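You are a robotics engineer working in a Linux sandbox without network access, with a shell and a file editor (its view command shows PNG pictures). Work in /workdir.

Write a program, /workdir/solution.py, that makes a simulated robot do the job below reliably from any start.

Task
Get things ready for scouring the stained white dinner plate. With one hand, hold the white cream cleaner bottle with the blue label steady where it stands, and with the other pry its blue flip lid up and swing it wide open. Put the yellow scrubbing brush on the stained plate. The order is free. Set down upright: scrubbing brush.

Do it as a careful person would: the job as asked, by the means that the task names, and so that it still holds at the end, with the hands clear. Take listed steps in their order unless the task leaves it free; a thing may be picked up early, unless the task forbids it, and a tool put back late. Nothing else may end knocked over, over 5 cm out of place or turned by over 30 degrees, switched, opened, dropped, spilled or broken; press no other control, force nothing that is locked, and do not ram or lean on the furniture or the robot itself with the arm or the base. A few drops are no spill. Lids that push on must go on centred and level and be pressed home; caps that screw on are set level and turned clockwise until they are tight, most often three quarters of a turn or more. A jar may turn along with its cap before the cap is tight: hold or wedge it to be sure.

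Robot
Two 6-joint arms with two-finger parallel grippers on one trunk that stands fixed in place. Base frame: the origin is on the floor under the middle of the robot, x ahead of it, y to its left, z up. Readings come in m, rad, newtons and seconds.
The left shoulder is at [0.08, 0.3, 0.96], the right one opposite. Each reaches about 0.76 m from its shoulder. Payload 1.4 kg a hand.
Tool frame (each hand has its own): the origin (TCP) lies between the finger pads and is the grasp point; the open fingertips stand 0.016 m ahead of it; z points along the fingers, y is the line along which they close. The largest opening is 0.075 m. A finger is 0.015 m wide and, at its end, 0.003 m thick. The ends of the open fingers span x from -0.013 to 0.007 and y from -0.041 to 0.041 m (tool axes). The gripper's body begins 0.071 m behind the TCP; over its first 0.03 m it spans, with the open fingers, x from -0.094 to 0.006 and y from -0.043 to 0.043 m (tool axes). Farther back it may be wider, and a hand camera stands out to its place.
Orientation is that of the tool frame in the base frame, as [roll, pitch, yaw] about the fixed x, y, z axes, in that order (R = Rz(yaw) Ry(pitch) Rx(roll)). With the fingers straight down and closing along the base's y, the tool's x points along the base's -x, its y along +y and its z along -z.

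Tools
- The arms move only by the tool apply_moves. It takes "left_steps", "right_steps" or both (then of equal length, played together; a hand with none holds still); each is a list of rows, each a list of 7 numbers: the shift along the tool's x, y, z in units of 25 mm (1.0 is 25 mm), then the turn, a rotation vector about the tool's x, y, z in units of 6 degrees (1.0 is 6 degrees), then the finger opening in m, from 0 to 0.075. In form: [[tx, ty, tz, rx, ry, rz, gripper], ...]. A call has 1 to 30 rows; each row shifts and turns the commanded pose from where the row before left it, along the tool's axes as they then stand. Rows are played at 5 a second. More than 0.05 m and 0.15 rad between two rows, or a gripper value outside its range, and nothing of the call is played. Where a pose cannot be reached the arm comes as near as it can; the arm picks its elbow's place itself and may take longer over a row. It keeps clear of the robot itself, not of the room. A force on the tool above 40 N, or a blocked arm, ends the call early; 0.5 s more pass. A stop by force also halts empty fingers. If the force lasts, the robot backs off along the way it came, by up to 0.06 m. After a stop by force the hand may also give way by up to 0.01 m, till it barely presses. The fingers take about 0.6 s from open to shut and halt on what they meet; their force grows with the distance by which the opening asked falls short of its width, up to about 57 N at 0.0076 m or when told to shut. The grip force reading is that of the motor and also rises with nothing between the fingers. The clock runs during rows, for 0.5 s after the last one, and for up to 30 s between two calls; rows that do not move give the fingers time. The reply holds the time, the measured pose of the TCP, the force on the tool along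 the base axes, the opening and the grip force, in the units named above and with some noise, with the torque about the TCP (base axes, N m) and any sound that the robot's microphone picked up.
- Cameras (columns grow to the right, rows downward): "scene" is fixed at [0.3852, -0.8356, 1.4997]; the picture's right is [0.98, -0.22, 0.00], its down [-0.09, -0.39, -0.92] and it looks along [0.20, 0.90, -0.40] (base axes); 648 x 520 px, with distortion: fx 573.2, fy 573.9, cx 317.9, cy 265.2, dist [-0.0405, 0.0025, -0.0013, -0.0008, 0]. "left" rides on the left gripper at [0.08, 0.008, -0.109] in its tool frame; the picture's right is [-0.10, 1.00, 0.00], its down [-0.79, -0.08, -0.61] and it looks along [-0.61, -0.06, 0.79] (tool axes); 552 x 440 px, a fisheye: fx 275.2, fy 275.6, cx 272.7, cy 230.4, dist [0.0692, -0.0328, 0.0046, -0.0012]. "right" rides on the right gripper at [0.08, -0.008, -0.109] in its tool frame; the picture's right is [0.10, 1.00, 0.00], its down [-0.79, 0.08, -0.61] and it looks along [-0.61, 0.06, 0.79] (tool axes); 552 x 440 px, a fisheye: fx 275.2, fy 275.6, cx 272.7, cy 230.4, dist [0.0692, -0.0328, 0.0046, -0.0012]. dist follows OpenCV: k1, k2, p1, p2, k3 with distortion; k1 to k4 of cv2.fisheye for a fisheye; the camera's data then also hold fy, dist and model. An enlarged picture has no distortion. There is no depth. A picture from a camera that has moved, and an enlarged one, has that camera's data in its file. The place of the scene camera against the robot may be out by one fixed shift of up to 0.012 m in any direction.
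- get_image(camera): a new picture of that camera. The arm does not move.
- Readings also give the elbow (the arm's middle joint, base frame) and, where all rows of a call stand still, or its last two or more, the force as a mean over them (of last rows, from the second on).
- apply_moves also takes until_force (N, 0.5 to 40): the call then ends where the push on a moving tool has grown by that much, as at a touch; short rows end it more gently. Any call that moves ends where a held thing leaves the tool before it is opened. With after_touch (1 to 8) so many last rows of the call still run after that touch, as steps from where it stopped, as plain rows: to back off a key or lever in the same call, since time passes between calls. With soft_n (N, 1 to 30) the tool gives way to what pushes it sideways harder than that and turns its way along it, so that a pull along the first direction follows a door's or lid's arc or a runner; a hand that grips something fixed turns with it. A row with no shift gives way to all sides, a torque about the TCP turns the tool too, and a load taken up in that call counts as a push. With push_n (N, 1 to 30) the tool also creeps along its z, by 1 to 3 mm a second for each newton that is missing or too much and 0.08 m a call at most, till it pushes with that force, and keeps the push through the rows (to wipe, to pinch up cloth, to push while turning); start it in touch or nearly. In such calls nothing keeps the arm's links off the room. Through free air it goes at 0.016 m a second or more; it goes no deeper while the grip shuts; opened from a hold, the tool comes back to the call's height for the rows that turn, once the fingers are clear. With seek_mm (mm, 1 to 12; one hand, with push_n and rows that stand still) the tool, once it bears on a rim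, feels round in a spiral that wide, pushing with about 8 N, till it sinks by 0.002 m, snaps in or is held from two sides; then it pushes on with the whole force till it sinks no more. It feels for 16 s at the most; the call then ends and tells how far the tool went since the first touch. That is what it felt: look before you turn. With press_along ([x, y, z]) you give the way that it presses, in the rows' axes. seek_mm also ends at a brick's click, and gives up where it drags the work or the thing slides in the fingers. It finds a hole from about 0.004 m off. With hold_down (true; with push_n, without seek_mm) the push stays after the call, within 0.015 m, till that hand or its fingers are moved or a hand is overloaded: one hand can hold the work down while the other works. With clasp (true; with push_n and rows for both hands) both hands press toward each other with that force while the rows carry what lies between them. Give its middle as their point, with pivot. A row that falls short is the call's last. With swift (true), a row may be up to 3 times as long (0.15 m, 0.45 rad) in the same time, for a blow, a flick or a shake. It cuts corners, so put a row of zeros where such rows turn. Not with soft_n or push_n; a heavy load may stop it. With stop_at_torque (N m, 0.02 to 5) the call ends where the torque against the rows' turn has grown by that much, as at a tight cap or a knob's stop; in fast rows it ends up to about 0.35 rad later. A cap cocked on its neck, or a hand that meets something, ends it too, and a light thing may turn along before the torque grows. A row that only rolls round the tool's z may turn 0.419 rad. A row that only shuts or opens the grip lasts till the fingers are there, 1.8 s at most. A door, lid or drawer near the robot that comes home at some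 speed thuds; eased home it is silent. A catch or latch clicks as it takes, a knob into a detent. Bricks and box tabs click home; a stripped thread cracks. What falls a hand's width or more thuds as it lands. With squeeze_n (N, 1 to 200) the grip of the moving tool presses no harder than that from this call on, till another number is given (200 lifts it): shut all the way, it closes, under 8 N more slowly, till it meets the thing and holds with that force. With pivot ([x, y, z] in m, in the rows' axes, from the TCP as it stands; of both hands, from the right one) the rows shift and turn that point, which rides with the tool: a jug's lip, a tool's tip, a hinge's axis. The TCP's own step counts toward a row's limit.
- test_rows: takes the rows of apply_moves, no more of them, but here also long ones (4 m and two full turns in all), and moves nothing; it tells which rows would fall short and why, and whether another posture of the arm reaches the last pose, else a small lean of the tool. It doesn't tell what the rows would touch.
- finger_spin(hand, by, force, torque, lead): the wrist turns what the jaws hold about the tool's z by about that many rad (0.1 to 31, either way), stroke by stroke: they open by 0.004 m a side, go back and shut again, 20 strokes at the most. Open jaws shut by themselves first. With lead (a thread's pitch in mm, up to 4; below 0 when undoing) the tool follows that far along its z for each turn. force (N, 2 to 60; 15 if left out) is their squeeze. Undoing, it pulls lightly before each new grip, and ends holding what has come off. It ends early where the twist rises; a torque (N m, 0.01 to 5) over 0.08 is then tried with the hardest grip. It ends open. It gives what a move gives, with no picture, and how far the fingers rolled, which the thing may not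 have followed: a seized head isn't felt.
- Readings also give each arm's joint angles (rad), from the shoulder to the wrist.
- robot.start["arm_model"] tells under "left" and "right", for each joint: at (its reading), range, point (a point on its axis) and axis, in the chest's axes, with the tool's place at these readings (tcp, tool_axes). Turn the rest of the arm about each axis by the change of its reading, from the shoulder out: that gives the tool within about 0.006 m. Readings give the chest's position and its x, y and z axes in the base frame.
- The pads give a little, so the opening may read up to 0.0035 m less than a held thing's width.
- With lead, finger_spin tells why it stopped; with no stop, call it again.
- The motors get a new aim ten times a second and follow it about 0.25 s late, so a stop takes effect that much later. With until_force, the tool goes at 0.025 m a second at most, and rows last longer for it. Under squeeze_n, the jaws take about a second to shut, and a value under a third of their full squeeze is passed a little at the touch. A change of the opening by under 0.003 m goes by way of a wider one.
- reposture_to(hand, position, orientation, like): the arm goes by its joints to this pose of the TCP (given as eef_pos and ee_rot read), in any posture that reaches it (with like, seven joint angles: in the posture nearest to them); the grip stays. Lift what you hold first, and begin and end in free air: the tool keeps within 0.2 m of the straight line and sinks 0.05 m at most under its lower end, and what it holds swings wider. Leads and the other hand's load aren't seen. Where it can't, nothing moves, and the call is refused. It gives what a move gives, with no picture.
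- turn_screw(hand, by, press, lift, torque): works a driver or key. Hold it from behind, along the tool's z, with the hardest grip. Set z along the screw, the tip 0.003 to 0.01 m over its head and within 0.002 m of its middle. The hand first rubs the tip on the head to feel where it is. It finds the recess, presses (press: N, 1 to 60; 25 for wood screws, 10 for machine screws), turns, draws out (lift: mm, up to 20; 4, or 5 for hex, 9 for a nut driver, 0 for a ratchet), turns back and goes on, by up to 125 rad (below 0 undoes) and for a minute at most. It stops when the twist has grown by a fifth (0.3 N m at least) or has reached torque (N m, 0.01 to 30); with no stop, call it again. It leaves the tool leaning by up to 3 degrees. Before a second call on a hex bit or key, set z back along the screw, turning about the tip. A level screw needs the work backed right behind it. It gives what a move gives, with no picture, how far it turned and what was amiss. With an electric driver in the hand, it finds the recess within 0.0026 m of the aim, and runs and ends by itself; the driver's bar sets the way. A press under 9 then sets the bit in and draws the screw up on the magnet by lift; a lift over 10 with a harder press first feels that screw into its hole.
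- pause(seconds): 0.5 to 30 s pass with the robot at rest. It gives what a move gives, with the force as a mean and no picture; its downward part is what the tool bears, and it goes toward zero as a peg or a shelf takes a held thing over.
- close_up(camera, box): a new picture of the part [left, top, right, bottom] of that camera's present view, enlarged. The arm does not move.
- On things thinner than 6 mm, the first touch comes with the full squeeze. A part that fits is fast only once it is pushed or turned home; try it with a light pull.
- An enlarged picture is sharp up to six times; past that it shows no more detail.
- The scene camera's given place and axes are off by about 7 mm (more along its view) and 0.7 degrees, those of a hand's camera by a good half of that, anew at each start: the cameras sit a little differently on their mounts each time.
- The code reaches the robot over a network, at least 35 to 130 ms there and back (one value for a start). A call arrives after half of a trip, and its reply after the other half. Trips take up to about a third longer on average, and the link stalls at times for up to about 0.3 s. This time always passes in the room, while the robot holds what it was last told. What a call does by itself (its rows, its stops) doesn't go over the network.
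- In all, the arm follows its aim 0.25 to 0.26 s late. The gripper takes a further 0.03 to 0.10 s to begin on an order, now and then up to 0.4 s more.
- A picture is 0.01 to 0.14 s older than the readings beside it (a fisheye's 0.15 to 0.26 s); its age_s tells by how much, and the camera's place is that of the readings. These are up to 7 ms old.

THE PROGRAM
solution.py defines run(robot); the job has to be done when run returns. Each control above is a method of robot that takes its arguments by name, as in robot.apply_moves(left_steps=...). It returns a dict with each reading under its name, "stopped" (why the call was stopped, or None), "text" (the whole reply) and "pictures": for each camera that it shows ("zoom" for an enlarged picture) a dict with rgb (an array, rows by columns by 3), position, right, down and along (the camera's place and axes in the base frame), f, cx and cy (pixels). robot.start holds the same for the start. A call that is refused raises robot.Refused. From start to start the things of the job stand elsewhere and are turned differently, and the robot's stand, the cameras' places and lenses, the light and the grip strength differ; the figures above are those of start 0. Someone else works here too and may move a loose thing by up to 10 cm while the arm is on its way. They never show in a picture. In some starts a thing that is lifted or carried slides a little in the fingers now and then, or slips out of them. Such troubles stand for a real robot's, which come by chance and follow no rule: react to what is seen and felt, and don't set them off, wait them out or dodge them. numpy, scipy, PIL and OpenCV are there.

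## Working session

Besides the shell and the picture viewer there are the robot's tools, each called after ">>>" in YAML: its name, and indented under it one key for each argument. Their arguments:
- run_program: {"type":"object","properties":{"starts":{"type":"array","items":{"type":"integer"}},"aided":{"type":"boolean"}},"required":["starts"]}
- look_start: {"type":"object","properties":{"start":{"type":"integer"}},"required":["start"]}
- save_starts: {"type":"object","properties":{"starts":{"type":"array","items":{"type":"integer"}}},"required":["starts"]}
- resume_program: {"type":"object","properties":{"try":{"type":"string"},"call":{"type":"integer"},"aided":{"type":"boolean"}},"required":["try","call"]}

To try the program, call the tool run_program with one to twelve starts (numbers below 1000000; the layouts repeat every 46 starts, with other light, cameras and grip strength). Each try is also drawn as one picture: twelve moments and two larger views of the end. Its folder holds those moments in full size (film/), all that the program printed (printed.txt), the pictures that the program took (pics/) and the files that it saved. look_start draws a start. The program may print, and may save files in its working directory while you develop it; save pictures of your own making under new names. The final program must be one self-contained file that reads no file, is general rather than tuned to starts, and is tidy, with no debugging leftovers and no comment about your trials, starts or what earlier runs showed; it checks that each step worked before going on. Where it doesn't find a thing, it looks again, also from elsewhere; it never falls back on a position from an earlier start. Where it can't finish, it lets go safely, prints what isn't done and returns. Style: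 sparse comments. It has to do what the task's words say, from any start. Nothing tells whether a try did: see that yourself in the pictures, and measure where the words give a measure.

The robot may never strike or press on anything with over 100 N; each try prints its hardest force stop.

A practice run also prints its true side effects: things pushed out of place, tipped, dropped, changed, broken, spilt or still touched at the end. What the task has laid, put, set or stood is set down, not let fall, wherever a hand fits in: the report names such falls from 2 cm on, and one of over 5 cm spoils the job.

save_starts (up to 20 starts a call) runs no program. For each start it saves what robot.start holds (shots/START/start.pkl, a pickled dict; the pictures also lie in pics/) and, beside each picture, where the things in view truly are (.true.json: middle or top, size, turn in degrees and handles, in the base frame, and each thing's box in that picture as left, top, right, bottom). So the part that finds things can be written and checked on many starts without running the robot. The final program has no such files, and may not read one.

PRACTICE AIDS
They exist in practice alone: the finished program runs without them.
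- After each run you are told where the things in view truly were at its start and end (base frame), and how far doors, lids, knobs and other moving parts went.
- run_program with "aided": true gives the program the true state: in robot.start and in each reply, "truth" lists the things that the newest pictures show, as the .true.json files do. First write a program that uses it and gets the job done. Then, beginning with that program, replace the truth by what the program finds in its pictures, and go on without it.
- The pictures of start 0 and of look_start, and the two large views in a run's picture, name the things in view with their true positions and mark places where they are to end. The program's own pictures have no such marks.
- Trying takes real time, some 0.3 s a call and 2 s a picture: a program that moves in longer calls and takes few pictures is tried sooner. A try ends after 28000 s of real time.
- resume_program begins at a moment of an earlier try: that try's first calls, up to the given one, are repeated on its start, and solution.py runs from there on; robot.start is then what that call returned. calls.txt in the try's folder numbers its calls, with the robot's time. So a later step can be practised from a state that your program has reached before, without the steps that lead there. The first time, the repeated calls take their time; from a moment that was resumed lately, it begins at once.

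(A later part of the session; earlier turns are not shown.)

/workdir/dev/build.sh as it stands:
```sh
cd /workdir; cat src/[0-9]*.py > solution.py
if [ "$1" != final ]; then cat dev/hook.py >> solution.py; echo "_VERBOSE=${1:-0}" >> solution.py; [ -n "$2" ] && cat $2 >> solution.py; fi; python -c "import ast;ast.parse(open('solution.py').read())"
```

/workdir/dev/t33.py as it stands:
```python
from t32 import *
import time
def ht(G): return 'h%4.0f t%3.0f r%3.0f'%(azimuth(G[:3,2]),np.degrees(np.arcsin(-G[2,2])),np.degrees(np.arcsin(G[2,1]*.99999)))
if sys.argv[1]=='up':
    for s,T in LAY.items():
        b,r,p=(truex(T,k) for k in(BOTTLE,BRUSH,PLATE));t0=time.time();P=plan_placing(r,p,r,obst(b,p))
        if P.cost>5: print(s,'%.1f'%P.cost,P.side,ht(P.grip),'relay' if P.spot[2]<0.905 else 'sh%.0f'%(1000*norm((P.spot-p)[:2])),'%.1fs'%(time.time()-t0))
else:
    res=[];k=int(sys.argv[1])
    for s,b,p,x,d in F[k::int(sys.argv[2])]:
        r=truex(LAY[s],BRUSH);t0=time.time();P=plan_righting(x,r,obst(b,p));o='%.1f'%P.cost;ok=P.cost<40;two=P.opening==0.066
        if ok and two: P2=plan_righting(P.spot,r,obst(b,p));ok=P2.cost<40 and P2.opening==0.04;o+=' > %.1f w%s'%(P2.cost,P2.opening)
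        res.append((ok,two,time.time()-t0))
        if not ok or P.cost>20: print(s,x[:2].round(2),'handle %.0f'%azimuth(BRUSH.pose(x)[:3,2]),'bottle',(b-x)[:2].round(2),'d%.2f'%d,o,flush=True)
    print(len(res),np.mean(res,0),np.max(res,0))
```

```bash
cd /workdir && cat src/1_vision.py
```

```text
"""Sets the scrubbing brush on the stained plate, then holds the cream cleaner and opens its flip lid."""
import copy
from collections import namedtuple
from itertools import product

import cv2
import numpy as np
from numpy.linalg import inv, norm
from scipy.ndimage import gaussian_filter1d, map_coordinates
from scipy.spatial.distance import cdist
from scipy.spatial.transform import Rotation

X, Y, Z = np.eye(3)
COUNTER = 0.90


def unit(v):
    return v / (norm(v, axis=-1, keepdims=True) + 1e-12)


def wrap(degrees):
    return (degrees + 180) % 360 - 180


def azimuth(v):
    return np.degrees(np.arctan2(v[1], v[0]))


def shift(offset):
    T = np.tile(np.eye(4), np.shape(offset)[:-1] + (1, 1))
    T[..., :3, 3] = offset
    return T


def spin(axis, degrees):
    T = np.tile(np.eye(4), np.shape(degrees) + (1, 1))
    turns = np.multiply.outer(np.radians(np.ravel(degrees)), axis)
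    T[..., :3, :3] = Rotation.from_rotvec(turns).as_matrix().reshape(np.shape(degrees) + (3, 3))
    return T


def along(axis, lengths):
    return shift(np.multiply.outer(lengths, axis))


def apply(T, points):
    return np.atleast_2d(points) @ np.swapaxes(T[..., :3, :3], -1, -2) + T[..., None, :3, 3]


def carried(T, balls):
    centres = apply(T, balls[:, :3])
    return np.concatenate([centres, np.broadcast_to(balls[:, 3:], centres.shape[:-1] + (1,))], -1)


def frame(x):
    """Pose of a thing from its parameters: position, lean about the base's x and y, yaw (degrees)."""
    return shift(x[:3]) @ spin(x[3] * X + x[4] * Y, 1) @ spin(Z, x[5])


# ---------------------------------------------------------------- pictures

class View:
    def __init__(self, picture, offset=0.0):
        self.rgb = cv2.GaussianBlur(picture["rgb"].astype(np.float32), (0, 0), 0.8)
        self.size = np.array(self.rgb.shape[1::-1])
        self.pos = np.array(picture["position"], float) + offset
        u, _, v = np.linalg.svd(np.array([picture["right"], picture["down"], picture["along"]], float))
        self.axes = u @ v
        self.f = np.array([picture["f"], picture.get("fy", picture["f"])])
        self.c = np.array([picture["cx"], picture["cy"]])
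        self.fisheye = picture.get("model") == "fisheye"
        self.k = list(picture.get("dist", []))[:4 if self.fisheye else 2]
        self.clear = np.ones(self.rgb.shape[:2], np.float32)

    def hide(self, balls, target):
        """Leaves out the pixels covered by those of the balls that are nearer than the target."""
        centres = balls[:, :3] - self.pos
        tangent = norm(centres, axis=1) ** 2 - balls[:, 3] ** 2
        near = (tangent > 0) & (norm(centres[:, :2], axis=1) < norm((target - self.pos)[:2]))
        rays = self.ray(np.stack(np.meshgrid(*(np.arange(1.5, n, 4) for n in self.size)), -1))
        free = (rays @ centres[near].T < np.sqrt(tangent[near])).all(-1)
        self.clear = cv2.resize(free.astype(np.float32), tuple(self.size))
        return self

    def moved(self, T):
        view = copy.copy(self)
        view.pos, view.axes = apply(T, self.pos)[0], self.axes @ T[:3, :3].T
        return view

    def gain(self, t):
        return np.polyval(self.k[::-1] + [1], np.minimum(t * t, 2.5))

    def project(self, points):
        d = (points - self.pos) @ self.axes.T
        r = np.hypot(d[..., 0], d[..., 1]) + 1e-12
        t = np.arctan2(r, d[..., 2]) if self.fisheye else r / np.maximum(d[..., 2], 0.01)
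        return d[..., :2] * (t * self.gain(t) / r)[..., None] * self.f + self.c

    def ray(self, uv):
        m = (uv - self.c) / self.f
        t = r = norm(m, axis=-1, keepdims=True) + 1e-12
        for _ in range(8):
            t = r / self.gain(t)
        t = t if self.fisheye else np.arctan(t)
        return np.concatenate([m / r * np.sin(t), np.cos(t)], -1) @ self.axes

    def scale(self, point):
        """Pixels per metre at a point."""
        side = unit(np.cross(point - self.pos, self.axes[1]))
        return norm(self.project(point + 1e-3 * side) - self.project(point)) * 1e3

    def inside(self, uv, margin=0):
        return np.all((uv >= margin) & (uv <= self.size - 1 - margin), -1)

    def box(self, points, margin):
        """Left, top, right and bottom of the pixels within a margin (m) of the points."""
        uv, r = self.project(np.atleast_2d(points)), max(margin * self.scale(np.atleast_2d(points).mean(0)), 12)
        corners = np.clip(uv.min(0) - r, 0, self.size - 24), np.clip(uv.max(0) + r, 24, self.size)
        return np.hstack(corners).astype(int).tolist()


def sample(image, uv):
    if image.ndim == 3:
        return np.stack([sample(image[..., k], uv) for k in range(image.shape[2])], -1)
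    return map_coordinates(image, [uv[..., 1], uv[..., 0]], order=1, mode="nearest")


def shrink(image, size):
    return cv2.resize(image, tuple(size), interpolation=cv2.INTER_AREA)


def ramp(x, low, high):
    return np.clip((x - low) / (high - low), 0, 1)


def blue(rgb):
    r, b = np.maximum(rgb[..., 0], 0.75 * rgb[..., 1]), rgb[..., 2]
    grey = (abs(b - r) < 0.15 * r) & (r > 50)
    if grey.any():
        b = b * np.median(r[grey] / b[grey])
    return ramp((b - r) / (b + r + 30), 0.05, 0.17)


def yellow(rgb):
    r, g, b = rgb[..., 0], rgb[..., 1], rgb[..., 2]
    warm = np.minimum(r, g)
    return ramp((warm - b) / (warm + b + 40), 0.10, 0.24) * ramp(r / (g + 1), 0.82, 0.92) * ramp(warm, 35, 60)


def china(rgb):
    """White, or the yellow of a brush that stands on it."""
    low, high = rgb.min(-1), rgb.max(-1)
    white = ramp(low / np.percentile(low[::4, ::4], 98), 0.35, 0.6) * ramp(low / (high + 1), 0.55, 0.7)
    return np.maximum(white, 0.6 * yellow(rgb))


class Silhouette:
    """A thing's coloured convex parts in a picture, less the blinds that hide them."""

    def __init__(self, view, thing, x):
        parts, blinds = thing.visible(apply(inv(frame(x)), view.pos)[0])
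        self.view, self.vertices = view, np.vstack(parts + blinds)
        self.blind = np.arange(len(parts + blinds)) >= len(parts)
        self.points = thing.placed(x, self.vertices)
        self.uv = np.clip(view.project(self.points), -9000, 9000).astype(np.float32)
        ends = np.cumsum([0] + [len(part) for part in parts + blinds])
        self.hulls = [a + cv2.convexHull(self.uv[a:b], returnPoints=False)[:, 0] for a, b in zip(ends, ends[1:])]

    def mask(self, size):
        mask = np.zeros(2 * size[::-1], np.uint8)
        for hull, blind in zip(self.hulls, self.blind):
            corners = (self.uv[hull] + 0.5) * 2 * size / self.view.size - 0.5
            cv2.fillConvexPoly(mask, np.round(corners * 16).astype(np.int32), 0 if blind else 255, shift=4)
        return shrink(mask, size).astype(np.float32) / 255

    def outline(self, gap):
        """Samples along the edge, a gap (m) apart: two vertices, the share of the second and the outward normal."""
        i, j = np.hstack(self.hulls), np.hstack([np.roll(hull, -1) for hull in self.hulls])
        owner = np.repeat(np.arange(len(self.hulls)), [len(hull) for hull in self.hulls])
        edge = self.uv[j] - self.uv[i]
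        length = norm(self.points[j] - self.points[i], axis=1) + 1e-9
        run = np.cumsum(length)
        at = np.arange(gap / 2, run[-1], gap)
        e = np.searchsorted(run, at)
        share, normal = np.c_[1 - (run[e] - at) / length[e]], unit(edge[e, ::-1] * [1, -1])
        probe = self.view.project(self.points[i[e]] * (1 - share) + self.points[j[e]] * share) + 0.3 * normal
        q = probe[:, None] - self.uv[i]
        firsts = np.searchsorted(owner, np.arange(len(self.hulls)))
        within = np.minimum.reduceat(edge[:, 0] * q[..., 1] - edge[:, 1] * q[..., 0], firsts, 1) > 0
        blind = self.blind[owner[e]]
        keep = (within.any(1) == blind) & ~within[:, self.blind].any(1)
        keep &= self.view.inside(probe, 4) & (sample(self.view.clear, probe) > 0.5)
        return i[e][keep], j[e][keep], share[keep], np.where(blind[:, None], -normal, normal)[keep]


def search(view, tone, thing, guesses, radius):
    """Slides the silhouette of each guess over the picture; gives (overlap, parameters), the best first."""
    found, maps = [], {}
    for x in guesses:
        middle = apply(frame(x), thing.middle)[0]
        px = view.scale(middle)
        step = max(1, int(px * thing.grain))
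        size, r = view.size // step, int(radius * px / step) + 1
        if step not in maps:
            maps[step] = [shrink(tone * view.clear, size), shrink(1 - view.clear, size)]
        mask = Silhouette(view, thing, x).mask(size)
        if mask.sum() < 20:
            continue
        u, v, w, h = cv2.boundingRect((mask > 0).astype(np.uint8))
        rim = int(0.02 * px / step) + 1
        mask = np.pad(mask[v:v + h, u:u + w], rim)
        around = cv2.dilate(mask, np.ones((2 * rim + 1, 2 * rim + 1))) - mask
        shown, hidden = (np.pad(m, r + rim)[v:v + h + 2 * (r + rim), u:u + w + 2 * (r + rim)] for m in maps[step])
        inner, outer, lost = (cv2.matchTemplate(image, template, cv2.TM_CCORR)
                              for image, template in ((shown, mask), (shown, around), (hidden, mask)))
        _, overlap, _, at = cv2.minMaxLoc(inner / (mask.sum() + outer - 0.8 * lost))
        ray = view.ray(view.project(middle) + (np.array(at) - r) * view.size / size)
        moved = view.pos + ray * norm(middle - view.pos) - middle
        found.append((overlap, np.r_[x[:3] + moved, x[3:]]))
    return sorted(found, key=lambda item: -item[0])


def fit(view, tone, thing, prior, spread, reaches, start=None):
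    """Pulls the silhouette onto the picture's edges; gives the share of it that matches and the parameters."""
    x, spread, match = np.array(prior if start is None else start, float), np.array(spread, float), 0.0
    px = view.scale(apply(frame(x), thing.middle)[0])
    for reach in np.maximum(np.array(reaches) * px, 2.5):
        shape = Silhouette(view, thing, x)
        i, j, share, normal = shape.outline(thing.grain)
        if len(i) < 12:
            return 0.0, x

        def pixels(y):
            points = thing.placed(y, shape.vertices)
            return view.project(points[i] * (1 - share) + points[j] * share)

        uv = pixels(x)
        t, dt = np.linspace(-2 * reach, 2 * reach, 41, retstep=True)
        line = uv[:, None] + t[:, None] * normal[:, None]
        if reach > max(0.0025 * px, 2.5):
            edge = np.maximum(-gaussian_filter1d(sample(tone, line), 1.2, axis=1, order=1), 0)
        else:
            slope = gaussian_filter1d(np.sqrt(sample(view.rgb, line) + 4), 1.2, axis=1, order=1)
            slope = norm(slope, axis=2) / dt
            sides = sample(tone, uv[:, None] + np.c_[[-2, -1, 1, 2]] * (0.001 * px + 1.5) * normal[:, None])
            edge = slope / (slope + 0.5) * ramp(sides[:, :2].max(1) - sides[:, 2:].min(1), 0, 0.4)[:, None]
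        k = np.argmax((edge * np.exp(-0.3 * (t / reach) ** 2))[:, 1:-1], 1) + 1
        a, b, c = (edge[np.arange(len(k)), k + d] for d in (-1, 0, 1))
        offset = t[k] + dt * np.clip(0.5 * (a - c) / (a - 2 * b + c - 1e-9), -1, 1)
        weight = ramp(b / (np.percentile(b, 75) + 1e-6), 0.15, 0.6)
        jac = np.stack([((pixels(x + 0.01 * d) - uv) * normal).sum(1) * 100 for d in np.diag(spread)], 1)
        noise, move = max(0.8, reach / 4), np.zeros(len(x))
        for n in range(8):
            miss = (offset - jac @ move) / noise / (1 + 3 / (1 + n))
            weighted = jac.T * weight / (1 + miss ** 2) ** 2 / noise ** 2 * min(1, 60 / len(i))
            move = np.linalg.solve(weighted @ jac + np.eye(len(x)), weighted @ offset + (prior - x) / spread)
        x = x + move * spread
        match = np.mean((weight > 0) & (abs(offset - jac @ move) < 1 + 0.0004 * px))
    return match, x


# ---------------------------------------------------------------- the things, as convex parts

def ring(radius, z, n=40):
    a = np.linspace(0, 2 * np.pi, n, endpoint=False)
    return np.column_stack([np.column_stack([np.cos(a), np.sin(a)]) * radius, np.full(n, z)])


class Thing:
    farthest, foot = 1.0, 0.0

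    def visible(self, eye):
        return self.parts, []

    def stances(self, x):
        """The ways it may rest there, each with the doubt that it must overcome."""
        return [(x, 0)]

    def whole(self, view, x):
        """Whether the view shows the part that tells it from other things of its colour."""
        return True

    def pose(self, x):
        return frame(x)

    def placed(self, x, vertices):
        return apply(self.pose(x), vertices)

    def corners(self, x):
        return self.placed(x, np.vstack(self.parts))

    def solid(self, x):
        return carried(self.pose(x), self.balls)


class Plate(Thing):
    name, colour, middle, grain, yaws = "plate", staticmethod(china), 0.02 * Z, 0.005, [0]
    parts = [np.vstack([ring(0.135, 0.024), ring(0.135, 0.021), ring(0.08, 0.0)])]
    balls = np.array([[*p, 0.014] for p in np.vstack([ring(0.122, 0.012, 36), ring(0.095, 0.006, 24)])])


class Brush(Thing):
    """The origin lies under its middle and x runs toward its point. A seventh parameter is its roll."""
    name, colour, middle, grain = "brush", staticmethod(yellow), 0.04 * Z, 0.003
    yaws, fallen = range(0, 360, 15), 105.5
    bar, block = np.array([-0.0096, 0, 0.0743]), np.array([-0.005, 0.012, 0.018])
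    balls = np.array([[x, 0, z, r] for x in np.linspace(-0.055, 0.05, 5) for z, r in ((0.025, 0.032), (0.066, 0.019))])

    def __init__(self):
        plan = np.array([[-81.6, 17], [-76.6, 23.2], [37.6, 31.6], [53.6, 28.6], [78.6, 8.3], [81.6, 4]])
        plan = np.vstack([plan, plan * [1, -1]])
        inner = plan - 2.4 * unit(plan * [0.2, 1])
        layers = ((inner, 23.3), (plan, 25.7), (plan, 33.3), (inner, 35.7))
        block = np.vstack([np.column_stack([edge, np.full(len(edge), z)]) for edge, z in layers])
        path = np.array([[-65.7, 35.7], [-66.7, 59.9], [-61.5, 70], [-51.7, 74.3],
                         [32.5, 74.3], [42.3, 70], [49.9, 59.9], [54.3, 35.7]])
        way = unit(np.diff(path, axis=0))
        way = unit(np.vstack([way[:1], way[1:] + way[:-1], way[-1:]]))
        c, s = ring(1, 0, 12).T[:2]
        cuts = [np.column_stack([p[0] - 9.7 * d[1] * c, 14.4 * s, p[1] + 9.7 * d[0] * c]) for p, d in zip(path, way)]
        self.parts = [part / 1000 for part in [block] + [np.vstack(pair) for pair in zip(cuts, cuts[1:])]]

    def stances(self, x):
        return [(np.r_[x[:6], side * self.fallen], 0.05 * abs(side)) for side in (0, 1, -1)]

    def upright(self, x):
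        return abs(x[6]) < 30

    def pose(self, x):
        side = x[6] / self.fallen
        return frame(x) @ shift([0, 0.04 * side, 0.037 * abs(side)]) @ spin(Y, -4.6 * abs(side)) @ spin(X, x[6])


class Cap(Thing):
    """The origin is the middle of the seam and the lid's tab faces -y. A seventh parameter is the lid's angle."""
    name, colour, middle, grain = "lid", staticmethod(blue), 0.01 * Z, 0.001
    hinge = np.array([0, 0.020, 0.002])
    lid = np.vstack([ring(0.01955, 0), ring(0.01955, 0.0085), ring(0.019, 0.0099), ring(0.0176, 0.0105)])
    tab = np.array(list(product((-0.006, 0.006), (-0.018, -0.0235), (0.003, 0.005))))
    parts = [lid, tab, np.vstack([ring(0.01955, 0), ring(0.01955, -0.0137)])]
    neck = np.vstack([ring(0.0168, -0.0137), ring(0.0175, -0.03)])
    shoulder = np.vstack([ring(0.017, -0.018), ring([0.0325, 0.0225], -0.042), ring([0.039, 0.0245], -0.056)])

    def swing(self, degrees):
        return shift(self.hinge) @ spin(X, -degrees) @ shift(-self.hinge)

    def visible(self, eye):
        return self.parts[:3], [self.neck, self.shoulder] if eye[2] < -0.0137 else []

    def placed(self, x, vertices):
        n = len(self.lid) + len(self.tab)
        return super().placed(x, np.vstack([apply(self.swing(x[6]), vertices[:n]), vertices[n:]]))


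class Bottle(Cap):
    """The cap with the blue of the front and back labels."""
    name, middle, grain, yaws, farthest = "bottle", -0.08 * Z, 0.002, range(0, 360, 15), 0.85
    foot = 0.205
    balls = np.array([[x, 0, z, 0.025] for x in (-0.017, 0.017) for z in np.linspace(-0.185, -0.06, 6)]
                     + [[0, 0, -0.035, 0.027], [0, 0, -0.003, 0.023]])

    def __init__(self):
        self.parts, self.normals = list(Cap.parts), []
        for side, half, top, bottom in ((-1, 0.0378, -0.071, -0.186), (1, 0.0345, -0.089, -0.180)):
            xs = half * np.array([-1, -0.91, -0.75, -0.45, 0, 0.45, 0.75, 0.91, 1])
            edge = np.column_stack([xs, side * 0.0234 * (1 - abs(xs / 0.04) ** 2.6) ** (1 / 2.6), 0 * xs])
            for k, (a, b) in enumerate(zip(edge, edge[1:])):
                solid = side < 0 or k in (0, 7)
                for band in [(top, bottom)] if solid else [(top, top - 0.01), (bottom + 0.003, bottom)]:
                    self.parts.append(np.array([p + z * Z for p in (a, b) for z in band]))
                    self.normals.append(side * unit(np.cross(Z, b - a)))

    def visible(self, eye):
        cap, blinds = super().visible(eye)
        labels = [part for part, normal in zip(self.parts[3:], self.normals) if unit(eye - part[0]) @ normal > 0.03]
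        return cap + labels, blinds[:1]

    def whole(self, view, x):
        return sample(blue(view.rgb), view.project(apply(frame(x), ring(0.012, -0.006)))).mean() > 0.3


PLATE, BRUSH, BOTTLE, CAP = Plate(), Brush(), Bottle(), Cap()
LID_ANGLES = range(0, 151, 10)
LIKELY, SURE = 0.45, 0.62  # qualities of a fit


def standing(thing, xy, yaw=0.0):
    return np.array([*xy[:2], COUNTER + thing.foot, 0, 0, yaw] + [0] * (thing is not PLATE))


def turned(x, yaws):
    return [np.r_[x[:5], yaw, x[6:]] for yaw in yaws]


def candidates(view, thing):
    """Places on the counter where the thing may stand, the likeliest first."""
    tone, guesses, places = thing.colour(view.rgb), [], []
    for xy in product(np.arange(0.35, 0.96, 0.1), np.arange(-0.75, 0.56, 0.1)):
        x = standing(thing, xy)
        middle = x[:3] + thing.middle
        left, top, right, bottom = view.box(middle, 0.05)
        ahead = unit(middle - view.pos) @ view.axes[2] > 0.5
        if ahead and view.inside(view.project(middle)) and tone[top:bottom, left:right].max() > 0.7:
            guesses += turned(x, thing.yaws[::3])
    for overlap, x in search(view, tone, thing, guesses, 0.06):
        ray = x[:3] + thing.middle - view.pos
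        x[:3] += ray * (standing(thing, x)[2] - x[2]) / min(ray[2], -0.05)
        fresh = all(norm(x[:2] - other[:2]) > 0.1 for other in places)
        if overlap > 0.15 and fresh and norm(x[:2]) < thing.farthest:
            places.append(x)
    return places[:3]


def locate(view, thing, guesses, radius, spread):
    """Best fit near the guesses: its quality, from 0 to 1, and its parameters."""
    tone, best = thing.colour(view.rgb), (0.0, guesses[0])
    for _, x in search(view, tone, thing, guesses, radius)[:5]:
        prior = np.r_[guesses[0][:5], x[5:]]
        match, x = fit(view, tone, thing, prior, spread[:len(x)], [0.008, 0.006, 0.004, 0.003, 0.002, 0.001], x)
        for overlap, _ in search(view, tone, thing, [x], 0):
            best = max(best, (np.sqrt(match * overlap), x), key=lambda item: item[0])
    return best


def locate_lid(view, x, angles):
    """Fits the cap at each of the lid's angles; those near x's own are preferred."""
    fits = [locate(view, CAP, [np.r_[x[:6], angle]], 0.012, [0.008] * 3 + [1.5, 1.5, 2, 2 if angle > 8 else 0.2])
            for angle in angles]
    return max(fits, key=lambda item: item[0] - 0.002 * min(abs(item[1][6] - x[6]), 35))


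FINGERTIPS = np.array([[0.0045, -0.0392, 0.015], [0.0045, 0.0392, 0.015]])


def mount_error(view):
    """The shift of a hand's camera that puts the open fingertips where they are seen; all in the tool frame."""
    grey, across, known = view.rgb.mean(2), [], []
    for tip in FINGERTIPS:
        r = int(0.014 * view.scale(tip))
        left, top = np.maximum(view.project(tip).astype(int) - r, 0)
        patch = grey[top:top + 2 * r, left:left + 2 * r]
        _, labels = cv2.connectedComponents((patch < 0.55 * np.percentile(patch[:r // 2], 25)).astype(np.uint8))
        v, u = np.nonzero(labels == np.bincount(labels[-1], minlength=2)[1:].argmax() + 1)
        if len(v) < 100 or v.min() == 0:
            return None
        ray = view.ray(np.array([left + u[v < v.min() + r / 12].mean(), top + v.min()]))
        across.append(np.eye(3) - np.outer(ray, ray))
        known.append(across[-1] @ (tip - view.pos))
    error, residual = np.linalg.lstsq(np.vstack(across), np.hstack(known), rcond=None)[:2]
    return error if residual[0] < 0.002 ** 2 and norm(error) < 0.025 else None
```

```bash
cd /workdir && sed -i 's/norm((P.spot-p)\[:2\])/norm(P.spot[:2]-p[:2])/' dev/t33.py && cd dev && time python t33.py up; cat hook.py
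```

```text
2 5.0 -1 h   8 t 18 r 24 sh20 1.2s
5 6.7 -1 h-173 t 15 r 24 sh30 6.8s
7 7.8 1 h   0 t 30 r  0 relay 6.8s
10 9.0 -1 h -15 t 20 r-36 sh40 5.5s
12 6.7 -1 h-173 t 15 r 24 sh30 6.4s
16 7.9 -1 h  45 t 58 r 24 relay 5.2s
20 8.7 -1 h  -9 t 36 r-12 relay 9.0s
21 7.9 -1 h-170 t 13 r 36 sh30 7.7s
22 6.8 -1 h-173 t 15 r 24 sh30 8.6s
25 6.2 -1 h -12 t 16 r-36 sh20 7.2s
26 9.7 -1 h -45 t 58 r-24 relay 8.1s
27 7.1 -1 h 173 t 15 r-24 sh30 8.9s
28 5.1 -1 h   4 t 20 r 12 sh30 1.9s
35 5.1 1 h   0 t 25 r  0 relay 7.9s
37 7.9 -1 h -45 t 58 r-24 relay 5.8s
38 6.5 -1 h 180 t 37 r  0 relay 9.8s
41 11.0 -1 h -30 t 35 r-36 relay 6.4s
45 5.9 -1 h 173 t 15 r-24 sh20 1.3s


import pickle as _pk, time as _tm
_S=dict(truth={},n=0,calls=0,log=open('dbg.txt','w'))
def _say(*a): print(*a,file=_S['log'],flush=True)
def _tx(thing):
    T=_S['truth']
    if thing.name in('bottle','lid'):
        t=T.get('cream cleaner');l=T.get('cream cleaner flip lid',{})
        return None if t is None else np.array([*t['centre'][:2],t['centre'][2]+0.1025,t['tilt'],0,t['yaw'],l.get('now',0)])
    t=T.get('scrubbing brush' if thing.name=='brush' else 'dinner plate')
    return None if t is None else np.array([*t['centre'][:2],t['foot_top_z'][0],t['tilt'],0,t['yaw']])
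def _f(x): return '-' if x is None else '[%.0f %.0f %.0f|%.1f %.1f %.1f'%(*x[:3]*1000,*x[3:6])+('|%.0f]'%x[6] if len(x)>6 else ']')
_locate=locate
def locate(view,thing,guesses,radius,spread):
    q,x=_locate(view,thing,guesses,radius,spread)
    if thing is not CAP: _log(view,thing,guesses,radius,spread,q,x)
    return q,x
_ll=locate_lid
def locate_lid(view,x0,angles):
    q,x=_ll(view,x0,angles);_log(view,CAP,[x0],list(angles),None,q,x);return q,x
def _log(view,thing,guesses,radius,spread,q,x):
    _S['n']+=1
    im=view.rgb.astype(np.uint8).copy();im[...,1]=np.where(view.clear<.5,np.minimum(im[...,1],215)+40,im[...,1]);S=Silhouette(view,thing,x);i,j,sh,n=S.outline(thing.grain);P=thing.placed(x,S.vertices)
    for u in view.project(P[i]*(1-sh)+P[j]*sh): cv2.circle(im,(int(u[0]*16),int(u[1]*16)),20,(255,0,0),-1,cv2.LINE_AA,4)
    cv2.imwrite('fit%02d.jpg'%_S['n'],im[...,::-1])
    v=copy.copy(view);v.rgb=v.rgb.round().astype(np.uint8);v.clear=v.clear.astype(np.uint8)
    _pk.dump((v.__dict__,type(thing).__name__,guesses,radius,spread,q,x,_tx(thing)),open('fit%02d.pkl'%_S['n'],'wb'))
    _say('fit%02d c%d'%(_S['n'],_S['calls']),type(thing).__name__,'q%.2f'%q,_f(x),'true',_f(_tx(thing)),'S' if norm(view.pos-_S['scene'])<0.05 else 'H',radius if thing is not CAP else '')
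class _Spy:
    def __init__(s,r): s._r=r;s.start=r.start;_S['scene']=np.array(r.start.get('pictures',{}).get('scene',{}).get('position',[0.385,-0.836,1.5]));s.Refused=r.Refused
    def __getattr__(s,k):
        def f(**a):
            r=getattr(s._r,k)(**a);_S['calls']+=1
            for t in r.get('truth',[]): _S['truth'][t['name']]=t
            if r.get('stopped') or any('reach' in n for n in r) or 'sound' in r['text'].lower(): _say('c%d'%_S['calls'],k,r['stopped'],[l[:150] for l in r['text'].split('\n') if 'reach' in l or 'sound' in l.lower()])
            return r
        return f
def _wrap(cls,name,fn):
    old=getattr(cls,name)
    def new(s,*a,**k):
        c=_S['calls'];out=old(s,*a,**k);fn(s,c,a,out);return out
    setattr(cls,name,new)
def _err(s,T): o,r=difference(T,s.pose);return f'{(o*1000).round(1)} {r.round(1)}'
_wrap(Arm,'settle',lambda s,c,a,o:_say('  settle',s.name,(_S['calls']-c)//2,_err(s,a[0]),'stretch',((s.bias@s.aim-s.pose)[:3,3]*1000).round()))
_wrap(Arm,'jaws',lambda s,c,a,o:_say('  c%d jaws'%_S['calls'],s.name,a,s.opening,_err(s,s.aim)) if a[0]==0 or _VERBOSE else 0)
_wrap(Arm,'lower',lambda s,c,a,o:_say('  lower',_S['calls']-c,_err(s,s.aim),s.opening))
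_wrap(Arm,'prepare',lambda s,c,a,o:_say('  mount',s.name,(s.camera.error*1000).round(1)))
def _carry(s,*poses):
    z=[]
    for p in poses: _oc(s,p);z.append(round((s.pose-p)[2,3]*1000))
    _say('  carry',z)
_oc=Arm.carry;Arm.carry=_carry
_Q=[]
def _ql(s,c,a,o): _Q.append((len(a),posture(s.side,s.aim)[0],posture(s.side,s.pose)[0],s.jaw));_pk.dump(_Q,open('q.pkl','wb'))
_wrap(Arm,'move',_ql)
def _ht(G): return 'h%.0f t%.0f r%.0f'%(azimuth(G[:3,2]),np.degrees(np.arcsin(-G[2,2])),np.degrees(np.arcsin(G[2,1]*.99999)))
_pb,_pr,_ph=plan_placing,plan_righting,plan_hold
def _pl(n,p): _say('plan %s %.1f'%(n,p[0]),*((p[1],_ht(p[2]),'w%.0f'%(p[3]*1000),_f(p[4])) if p[1] else ()));return p
def plan_placing(*a): return _pl('brush',_pb(*a))
def plan_righting(*a): return _pl('right',_pr(*a))
def plan_hold(*a):
    p=_ph(*a);_say('plan hold %.1f'%p[0],*((p[1],_ht(p[2]),'z%.0f'%(p[2][2,3]*1000)) if p[1] else ()));return p
_print=print
def print(*a,**k):
    _print(*a,**k)
    if not k: _say('*',*a)
_run=run
def run(robot):
    _run(_Spy(robot))
real	2m49.111s
user	2m45.281s
sys	0m0.665s
```

```bash
cd /workdir && bash dev/build.sh 0 && for r in 044_start187 045_start188 045_start197; do echo == $r; grep -n -E "^\*|plan|Brush.* S" runs/$r/dbg.txt | head -24 | cut -c1-170; done
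```

```text
== 044_start187
5:fit03 c16 Brush q0.78 [438 -119 895|3.7 1.0 295.9|0] true [434 -127 900|0.0 0.0 -58.0] S 0.04
6:fit04 c16 Brush q0.59 [422 -87 922|3.5 1.2 101.8|105] true [434 -127 900|0.0 0.0 -58.0] S 0.04
7:fit05 c16 Brush q0.54 [439 -132 924|2.6 3.7 101.4|-105] true [434 -127 900|0.0 0.0 -58.0] S 0.04
8:plan brush 4.2 1 h0 t30 r0 [438 -119 900|0.0 0.0 -4.1]
9:fit06 c19 Brush q0.75 [446 -118 899|0.7 -0.7 302.1|0] true [434 -127 900|0.0 0.0 -58.0] S 0.11
10:fit07 c21 Brush q0.76 [446 -117 899|0.7 -0.7 302.1|0] true [434 -127 900|0.0 0.0 -58.0] S 0.11
19:* the left hand was stopped: stopped in row 3 (left hand): the held thing left the tool; the commanded pose is now the measured one
22:fit13 c45 Brush q0.35 [460 -51 892|7.7 -1.3 87.0|-0] true [499 -88 879|106.0 0.0 -29.0] S 0.04
23:fit14 c45 Brush q0.34 [446 -18 894|-2.7 6.2 271.7|105] true [499 -88 879|106.0 0.0 -29.0] S 0.04
24:fit15 c45 Brush q0.41 [441 -27 898|6.6 1.7 101.5|-106] true [499 -88 879|106.0 0.0 -29.0] S 0.04
25:fit16 c46 Brush q0.40 [434 39 900|4.3 12.7 97.2|0] true [499 -88 879|106.0 0.0 -29.0] S 0.04
26:fit17 c46 Brush q0.36 [452 -19 900|6.7 3.1 103.9|106] true [499 -88 879|106.0 0.0 -29.0] S 0.04
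27:fit18 c46 Brush q0.42 [441 -13 903|6.8 2.1 101.1|-105] true [499 -88 879|106.0 0.0 -29.0] S 0.04
28:fit19 c47 Brush q0.15 [748 477 898|2.2 -0.4 123.5|-0] true [499 -88 879|106.0 0.0 -29.0] S 0.04
29:fit20 c47 Brush q0.42 [777 514 896|-4.5 -1.6 267.5|106] true [499 -88 879|106.0 0.0 -29.0] S 0.04
30:fit21 c47 Brush q0.43 [774 517 898|-2.7 -7.4 291.1|-105] true [499 -88 879|106.0 0.0 -29.0] S 0.04
37:plan brush inf
38:* the brush or the plate is out of reach
41:fit30 c56 Brush q0.35 [461 -19 892|-0.6 -4.1 87.5|-0] true [499 -88 879|106.0 0.0 -29.0] S 0.04
42:fit31 c56 Brush q0.35 [454 -35 905|1.0 2.6 89.5|106] true [499 -88 879|106.0 0.0 -29.0] S 0.04
43:fit32 c56 Brush q0.36 [472 -43 900|0.2 0.1 90.9|-105] true [499 -88 879|106.0 0.0 -29.0] S 0.04
44:fit33 c57 Brush q0.39 [434 34 897|4.0 12.5 97.3|0] true [499 -88 879|106.0 0.0 -29.0] S 0.04
45:fit34 c57 Brush q0.36 [453 -18 900|6.6 2.1 104.0|106] true [499 -88 879|106.0 0.0 -29.0] S 0.04
46:fit35 c57 Brush q0.42 [442 -20 900|6.8 1.3 101.2|-106] true [499 -88 879|106.0 0.0 -29.0] S 0.04
== 045_start188
5:fit03 c16 Brush q0.57 [486 -150 875|-2.0 -1.0 230.7|0] true [507 -74 900|0.0 0.0 43.0] S 0.04
6:fit04 c16 Brush q0.38 [453 -163 902|-6.0 3.4 73.1|106] true [507 -74 900|0.0 0.0 43.0] S 0.04
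7:fit05 c16 Brush q0.42 [483 -126 900|-5.5 -0.9 73.9|-106] true [507 -74 900|0.0 0.0 43.0] S 0.04
9:plan brush 5.6 -1 h0 t37 r0 [487 -75 900|0.0 0.0 77.7]
10:fit07 c21 Brush q0.48 [488 -156 865|0.9 6.6 44.2|0] true [507 -74 900|0.0 0.0 43.0] S 0.11
11:fit08 c23 Brush q0.48 [488 -157 865|0.9 6.6 44.2|0] true [507 -74 900|0.0 0.0 43.0] S 0.11
20:* the right hand was stopped: stopped in row 2 (right hand): the held thing left the tool; the commanded pose is now the measured one
23:fit14 c49 Brush q0.54 [488 -133 884|14.3 -2.5 255.5|-0] true [522 -76 900|0.0 0.0 40.0] S 0.04
24:fit15 c49 Brush q0.34 [485 -134 904|3.8 -1.7 76.9|105] true [522 -76 900|0.0 0.0 40.0] S 0.04
25:fit16 c49 Brush q0.38 [486 -112 916|-2.4 1.8 73.9|-105] true [522 -76 900|0.0 0.0 40.0] S 0.04
26:fit17 c50 Brush q0.58 [486 -136 883|14.8 -2.2 255.5|-0] true [522 -76 900|0.0 0.0 40.0] S 0.04
27:fit18 c50 Brush q0.32 [478 -143 915|-6.3 -9.6 252.2|106] true [522 -76 900|0.0 0.0 40.0] S 0.04
28:fit19 c50 Brush q0.37 [483 -123 912|-2.6 1.6 73.9|-105] true [522 -76 900|0.0 0.0 40.0] S 0.04
30:plan brush 6.1 -1 h-13 t27 r-24 [767 -277 911|0.0 0.0 11.8]
31:fit21 c55 Brush q0.35 [446 -252 856|1.3 7.5 70.5|0] true [522 -76 900|0.0 0.0 40.0] S 0.11
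32:fit22 c57 Brush q0.38 [449 -254 857|0.4 7.7 75.1|0] true [522 -76 900|0.0 0.0 40.0] S 0.11
41:* the right hand was stopped: stopped in row 1 (right hand): the held thing left the tool; the commanded pose is now the measured one
44:fit28 c78 Brush q0.13 [558 -107 900|3.1 1.2 313.6|0] true [530 -169 879|106.0 0.0 15.0] S 0.04
45:fit29 c78 Brush q0.20 [552 -150 906|1.0 -0.4 19.5|106] true [530 -169 879|106.0 0.0 15.0] S 0.04
46:fit30 c78 Brush q0.18 [537 -193 892|6.0 -3.6 203.9|-106] true [530 -169 879|106.0 0.0 15.0] S 0.04
56:plan brush inf
57:* the brush or the plate is out of reach
60:fit42 c88 Brush q0.23 [452 -257 824|7.0 -0.9 253.2|-0] true [530 -169 879|106.0 0.0 15.0] S 0.04
61:fit43 c88 Brush q0.27 [456 -286 849|9.7 -4.2 68.4|105] true [530 -169 879|106.0 0.0 15.0] S 0.04
== 045_start197
8:fit06 c20 Brush q0.94 [518 31 899|-1.5 0.6 -24.6|-0] true [525 39 900|0.0 0.0 -24.0] S 0.04
9:plan brush 3.6 -1 h4 t20 r12 [746 -21 911|0.0 0.0 22.2]
10:fit07 c23 Brush q0.93 [518 30 900|-1.4 0.4 -24.8|-0] true [525 39 900|0.0 0.0 -24.0] S 0.11
11:fit08 c25 Brush q0.93 [466 114 900|-1.3 0.4 -25.7|-0] true [473 123 900|0.0 0.0 -24.0] S 0.11
12:* the brush has been moved
19:fit15 c39 Brush q0.94 [466 116 899|-1.4 0.5 334.8|-0] true [473 123 900|0.0 0.0 -24.0] S 0.04
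20:plan brush 6.2 -1 h15 t20 r36 [746 -20 911|0.0 0.0 2.2]
21:fit16 c42 Brush q0.90 [466 115 899|-1.2 0.5 334.8|-0] true [473 123 900|0.0 0.0 -24.0] S 0.11
22:fit17 c44 Brush q0.94 [466 116 899|-1.1 0.4 334.8|-0] true [473 123 900|0.0 0.0 -24.0] S 0.11
31:* the right hand was stopped: stopped in row 2 (right hand): the held thing left the tool; the commanded pose is now the measured one
34:fit23 c68 Brush q0.94 [483 77 900|-1.6 0.6 330.3|-0] true [490 86 900|0.0 0.0 -29.0] S 0.04
35:plan brush 6.3 -1 h15 t20 r36 [746 -20 911|0.0 0.0 2.2]
36:fit24 c71 Brush q0.93 [483 75 900|-1.5 0.4 330.1|-0] true [490 86 900|0.0 0.0 -29.0] S 0.11
37:fit25 c73 Brush q0.93 [483 76 900|-1.4 0.4 330.3|-0] true [490 86 900|0.0 0.0 -29.0] S 0.11
46:* the right hand was stopped: stopped in row 3 (right hand): the held thing left the tool; the commanded pose is now the measured one
49:fit31 c106 Brush q0.39 [578 63 912|-2.0 -2.9 79.2|-0] true [553 98 879|106.0 0.0 7.0] S 0.04
50:fit32 c106 Brush q0.52 [572 94 901|-2.6 -2.1 227.5|106] true [553 98 879|106.0 0.0 7.0] S 0.04
51:fit33 c106 Brush q0.57 [581 140 880|-6.8 -5.4 230.2|-105] true [553 98 879|106.0 0.0 7.0] S 0.04
52:fit34 c107 Brush q0.43 [537 105 875|1.7 5.2 191.7|-0] true [553 98 879|106.0 0.0 7.0] S 0.04
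53:fit35 c107 Brush q0.76 [544 73 899|-18.9 -1.3 341.0|105] true [553 98 879|106.0 0.0 7.0] S 0.04
54:fit36 c107 Brush q0.78 [545 93 899|0.3 1.2 7.0|-105] true [553 98 879|106.0 0.0 7.0] S 0.04
55:plan brush inf
56:* the brush or the plate is out of reach
59:fit39 c113 Brush q0.49 [545 135 863|2.7 6.7 193.6|-0] true [553 98 879|106.0 0.0 7.0] S 0.04
```

>>> resume_program:
  try: "runs/044_start187"
  call: 42
  aided: true

```text
start 187: the program ran to its end; ended at 910 s after 613 calls; force stops 0; side effects: used plate was pushed out of place; picture: runs/047_start187/film.png
truly, at the start (base frame, m): cream cleaner middle [0.498, 0.051, 1.003], turned 23.0 degrees; cream cleaner flip lid middle [0.498, 0.051, 1.11], turned to -0.0 degrees (shut 0.0, open 150.0); scrubbing brush middle [0.434, -0.127, 0.942], turned -58.0 degrees; dinner plate middle [0.72, -0.077, 0.912], turned -90.0 degrees; dishwasher power button middle [0.345, 0.18, 0.771], slid to -0.0 (shut 0.0, open 0.002); dishwasher program dial middle [0.336, 0.12, 0.777], turned to 0.0 degrees (shut 0.0, open 240.0); dishwasher start button middle [0.345, -0.16, 0.771], slid to -0.0 (shut 0.0, open 0.002); middle cupboard drawer middle [0.556, -0.486, 0.771], slid to 0.0 (shut 0.0, open 0.473); teaspoon middle [0.6, -0.65, 0.907], turned -90.0 degrees
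truly, at the end (base frame, m): cream cleaner middle [0.499, 0.053, 1.003], turned 23.0 degrees; cream cleaner flip lid middle [0.483, 0.089, 1.114], turned to 150.0 degrees (shut 0.0, open 150.0); scrubbing brush middle [0.764, -0.036, 0.948], turned 10.0 degrees; dinner plate middle [0.766, -0.038, 0.912], turned -85.0 degrees; dishwasher start button middle [0.345, -0.16, 0.771], slid to -0.0 (shut 0.0, open 0.002); dishwasher power button middle [0.345, 0.18, 0.771], slid to -0.0 (shut 0.0, open 0.002); dishwasher program dial middle [0.336, 0.12, 0.777], turned to 0.0 degrees (shut 0.0, open 240.0)
truly, parts that move: cream cleaner flip lid turns from 0 (shut) to 150 (open) degrees: -0 at the start, -0 to 150 on the way, 150 at the end; dishwasher power button slides from 0 (shut) to 2 (open) mm: -0 at the start, -0 to -0 on the way, -0 at the end; dishwasher program dial turns from 0 (shut) to 240 (open) degrees: 0 at the start, 0 to 0 on the way, 0 at the end; dishwasher start button slides from 0 (shut) to 2 (open) mm: -0 at the start, -0 to -0 on the way, -0 at the end; middle cupboard drawer slides from 0 (shut) to 473 (open) mm: 0 at the start, 0 to 0 on the way, 0 at the end
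the right hand was stopped: stopped in row 1 (right hand): the held thing left the tool; the commanded pose is now the measured one
the fingers missed the brush
```

>>> resume_program:
  try: "runs/045_start188"
  call: 72
  aided: true

```text
start 188: the program ran to its end; ended at 390 s after 228 calls; force stops 0; side effects: scrubbing brush tipped; scrubbing brush was let fall 3 cm into its place; picture: runs/048_start188/film.png
truly, at the start (base frame, m): cream cleaner middle [0.602, 0.1, 1.003], turned 18.0 degrees; cream cleaner flip lid middle [0.602, 0.1, 1.11], turned to -0.0 degrees (shut 0.0, open 150.0); scrubbing brush middle [0.507, -0.074, 0.942], turned 43.0 degrees; dinner plate middle [0.77, -0.271, 0.912], turned -90.0 degrees; dishwasher start button middle [0.395, -0.31, 0.771], slid to -0.0 (shut 0.0, open 0.002); dishwasher power button middle [0.395, 0.03, 0.771], slid to -0.0 (shut 0.0, open 0.002); dishwasher program dial middle [0.386, -0.03, 0.777], turned to 0.0 degrees (shut 0.0, open 240.0); dishwasher tablet middle [0.629, 0.603, 0.903], turned -126.0 degrees; washing-up liquid bottle middle [0.754, 0.444, 0.966], turned -135.0 degrees; striped dishcloth middle [0.714, 0.534, 0.922], its own corners [[0.71, 0.453, 0.913], [0.708, 0.455, 0.91], [0.713, 0.452, 0.924], [0.712, 0.452, 0.918]], 27% lying open; checked tea towel middle [0.749, 0.504, 0.903], its own corners [[0.77, 0.353, 0.899], [0.769, 0.355, 0.896], [0.771, 0.35, 0.926], [0.771, 0.348, 0.921]], 27% lying open; bottle cap middle [0.756, 0.444, 1.019], turned -135.0 degrees; pull nozzle middle [0.756, 0.444, 1.037], slid to -0.0 (shut 0.0, open 0.004); dishwasher tablet middle [0.655, 0.654, 0.904], turned -126.0 degrees; scouring sponge middle [0.792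, 0.5, 0.922]; sink plug middle [0.792, 0.5, 0.948], turned -133.0 degrees
truly, at the end (base frame, m): cream cleaner middle [0.593, 0.115, 1.003], turned 24.0 degrees; cream cleaner flip lid middle [0.577, 0.151, 1.114], turned to 150.0 degrees (shut 0.0, open 150.0); scrubbing brush middle [0.53, -0.169, 0.926], turned 15.0 degrees; dinner plate middle [0.77, -0.271, 0.912], turned -90.0 degrees; dishwasher start button middle [0.395, -0.31, 0.771], slid to -0.0 (shut 0.0, open 0.002)
truly, parts that move: cream cleaner flip lid turns from 0 (shut) to 150 (open) degrees: -0 at the start, -0 to 150 on the way, 150 at the end; dishwasher start button slides from 0 (shut) to 2 (open) mm: -0 at the start, -0 to -0 on the way, -0 at the end; dishwasher power button slides from 0 (shut) to 2 (open) mm: -0 at the start, -0 to -0 on the way, -0 at the end; dishwasher program dial turns from 0 (shut) to 240 (open) degrees: 0 at the start, 0 to 0 on the way, 0 at the end; pull nozzle slides from 0 (shut) to 4 (open) mm: -0 at the start, -0 to -0 on the way, -0 at the end; plug ring turns from 0 (shut) to 100 (open) degrees: -0 at the start, -0 to -0 on the way, -0 at the end
the brush or the plate is out of reach
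the brush or the plate is out of reach
the brush or the plate is out of reach
the brush or the plate is out of reach
the brush or the plate is out of reach
the brush or the plate is out of reach
the brush or the plate is out of reach
the brush or the plate is out of reach
the brush or the plate is out of reach
Not done: the brush does not stand on the plate.
```

>>> resume_program:
  try: "runs/045_start197"
  call: 101
  aided: true

```text
start 197: the program ran to its end; ended at 733 s after 424 calls; force stops 0; side effects: none; picture: runs/049_start197/film.png
truly, at the start (base frame, m): cream cleaner middle [0.5, 0.199, 1.003], turned -76.0 degrees; cream cleaner flip lid middle [0.5, 0.199, 1.11], turned to -0.0 degrees (shut 0.0, open 150.0); scrubbing brush middle [0.525, 0.039, 0.942], turned -24.0 degrees; dinner plate middle [0.77, -0.006, 0.912], turned -90.0 degrees; dishwasher power button middle [0.395, 0.28, 0.771], slid to -0.0 (shut 0.0, open 0.002); dishwasher program dial middle [0.386, 0.22, 0.777], turned to 0.0 degrees (shut 0.0, open 240.0); dishwasher start button middle [0.395, -0.06, 0.771], slid to -0.0 (shut 0.0, open 0.002); middle cupboard drawer middle [0.606, -0.386, 0.771], slid to 0.0 (shut 0.0, open 0.473); teaspoon middle [0.65, -0.55, 0.907], turned -90.0 degrees
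truly, at the end (base frame, m): cream cleaner middle [0.5, 0.199, 1.003], turned -76.0 degrees; cream cleaner flip lid middle [0.538, 0.208, 1.114], turned to 147.2 degrees (shut 0.0, open 150.0); scrubbing brush middle [0.727, -0.014, 0.956], turned -124.0 degrees; dinner plate middle [0.77, -0.006, 0.912], turned -90.0 degrees; dishwasher program dial middle [0.386, 0.22, 0.777], turned to 0.0 degrees (shut 0.0, open 240.0); dishwasher power button middle [0.395, 0.28, 0.771], slid to -0.0 (shut 0.0, open 0.002)
truly, parts that move: cream cleaner flip lid turns from 0 (shut) to 150 (open) degrees: -0 at the start, -0 to 147.2 on the way, 147.2 at the end; dishwasher power button slides from 0 (shut) to 2 (open) mm: -0 at the start, -0 to -0 on the way, -0 at the end; dishwasher program dial turns from 0 (shut) to 240 (open) degrees: 0 at the start, 0 to 0 on the way, 0 at the end; dishwasher start button slides from 0 (shut) to 2 (open) mm: -0 at the start, -0 to -0 on the way, -0 at the end; middle cupboard drawer slides from 0 (shut) to 473 (open) mm: 0 at the start, 0 to 0 on the way, 0 at the end
the right hand was stopped: stopped in row 1 (right hand): the held thing left the tool; the commanded pose is now the measured one
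the right hand was stopped: stopped in row 2 (right hand): the held thing left the tool; the commanded pose is now the measured one
```

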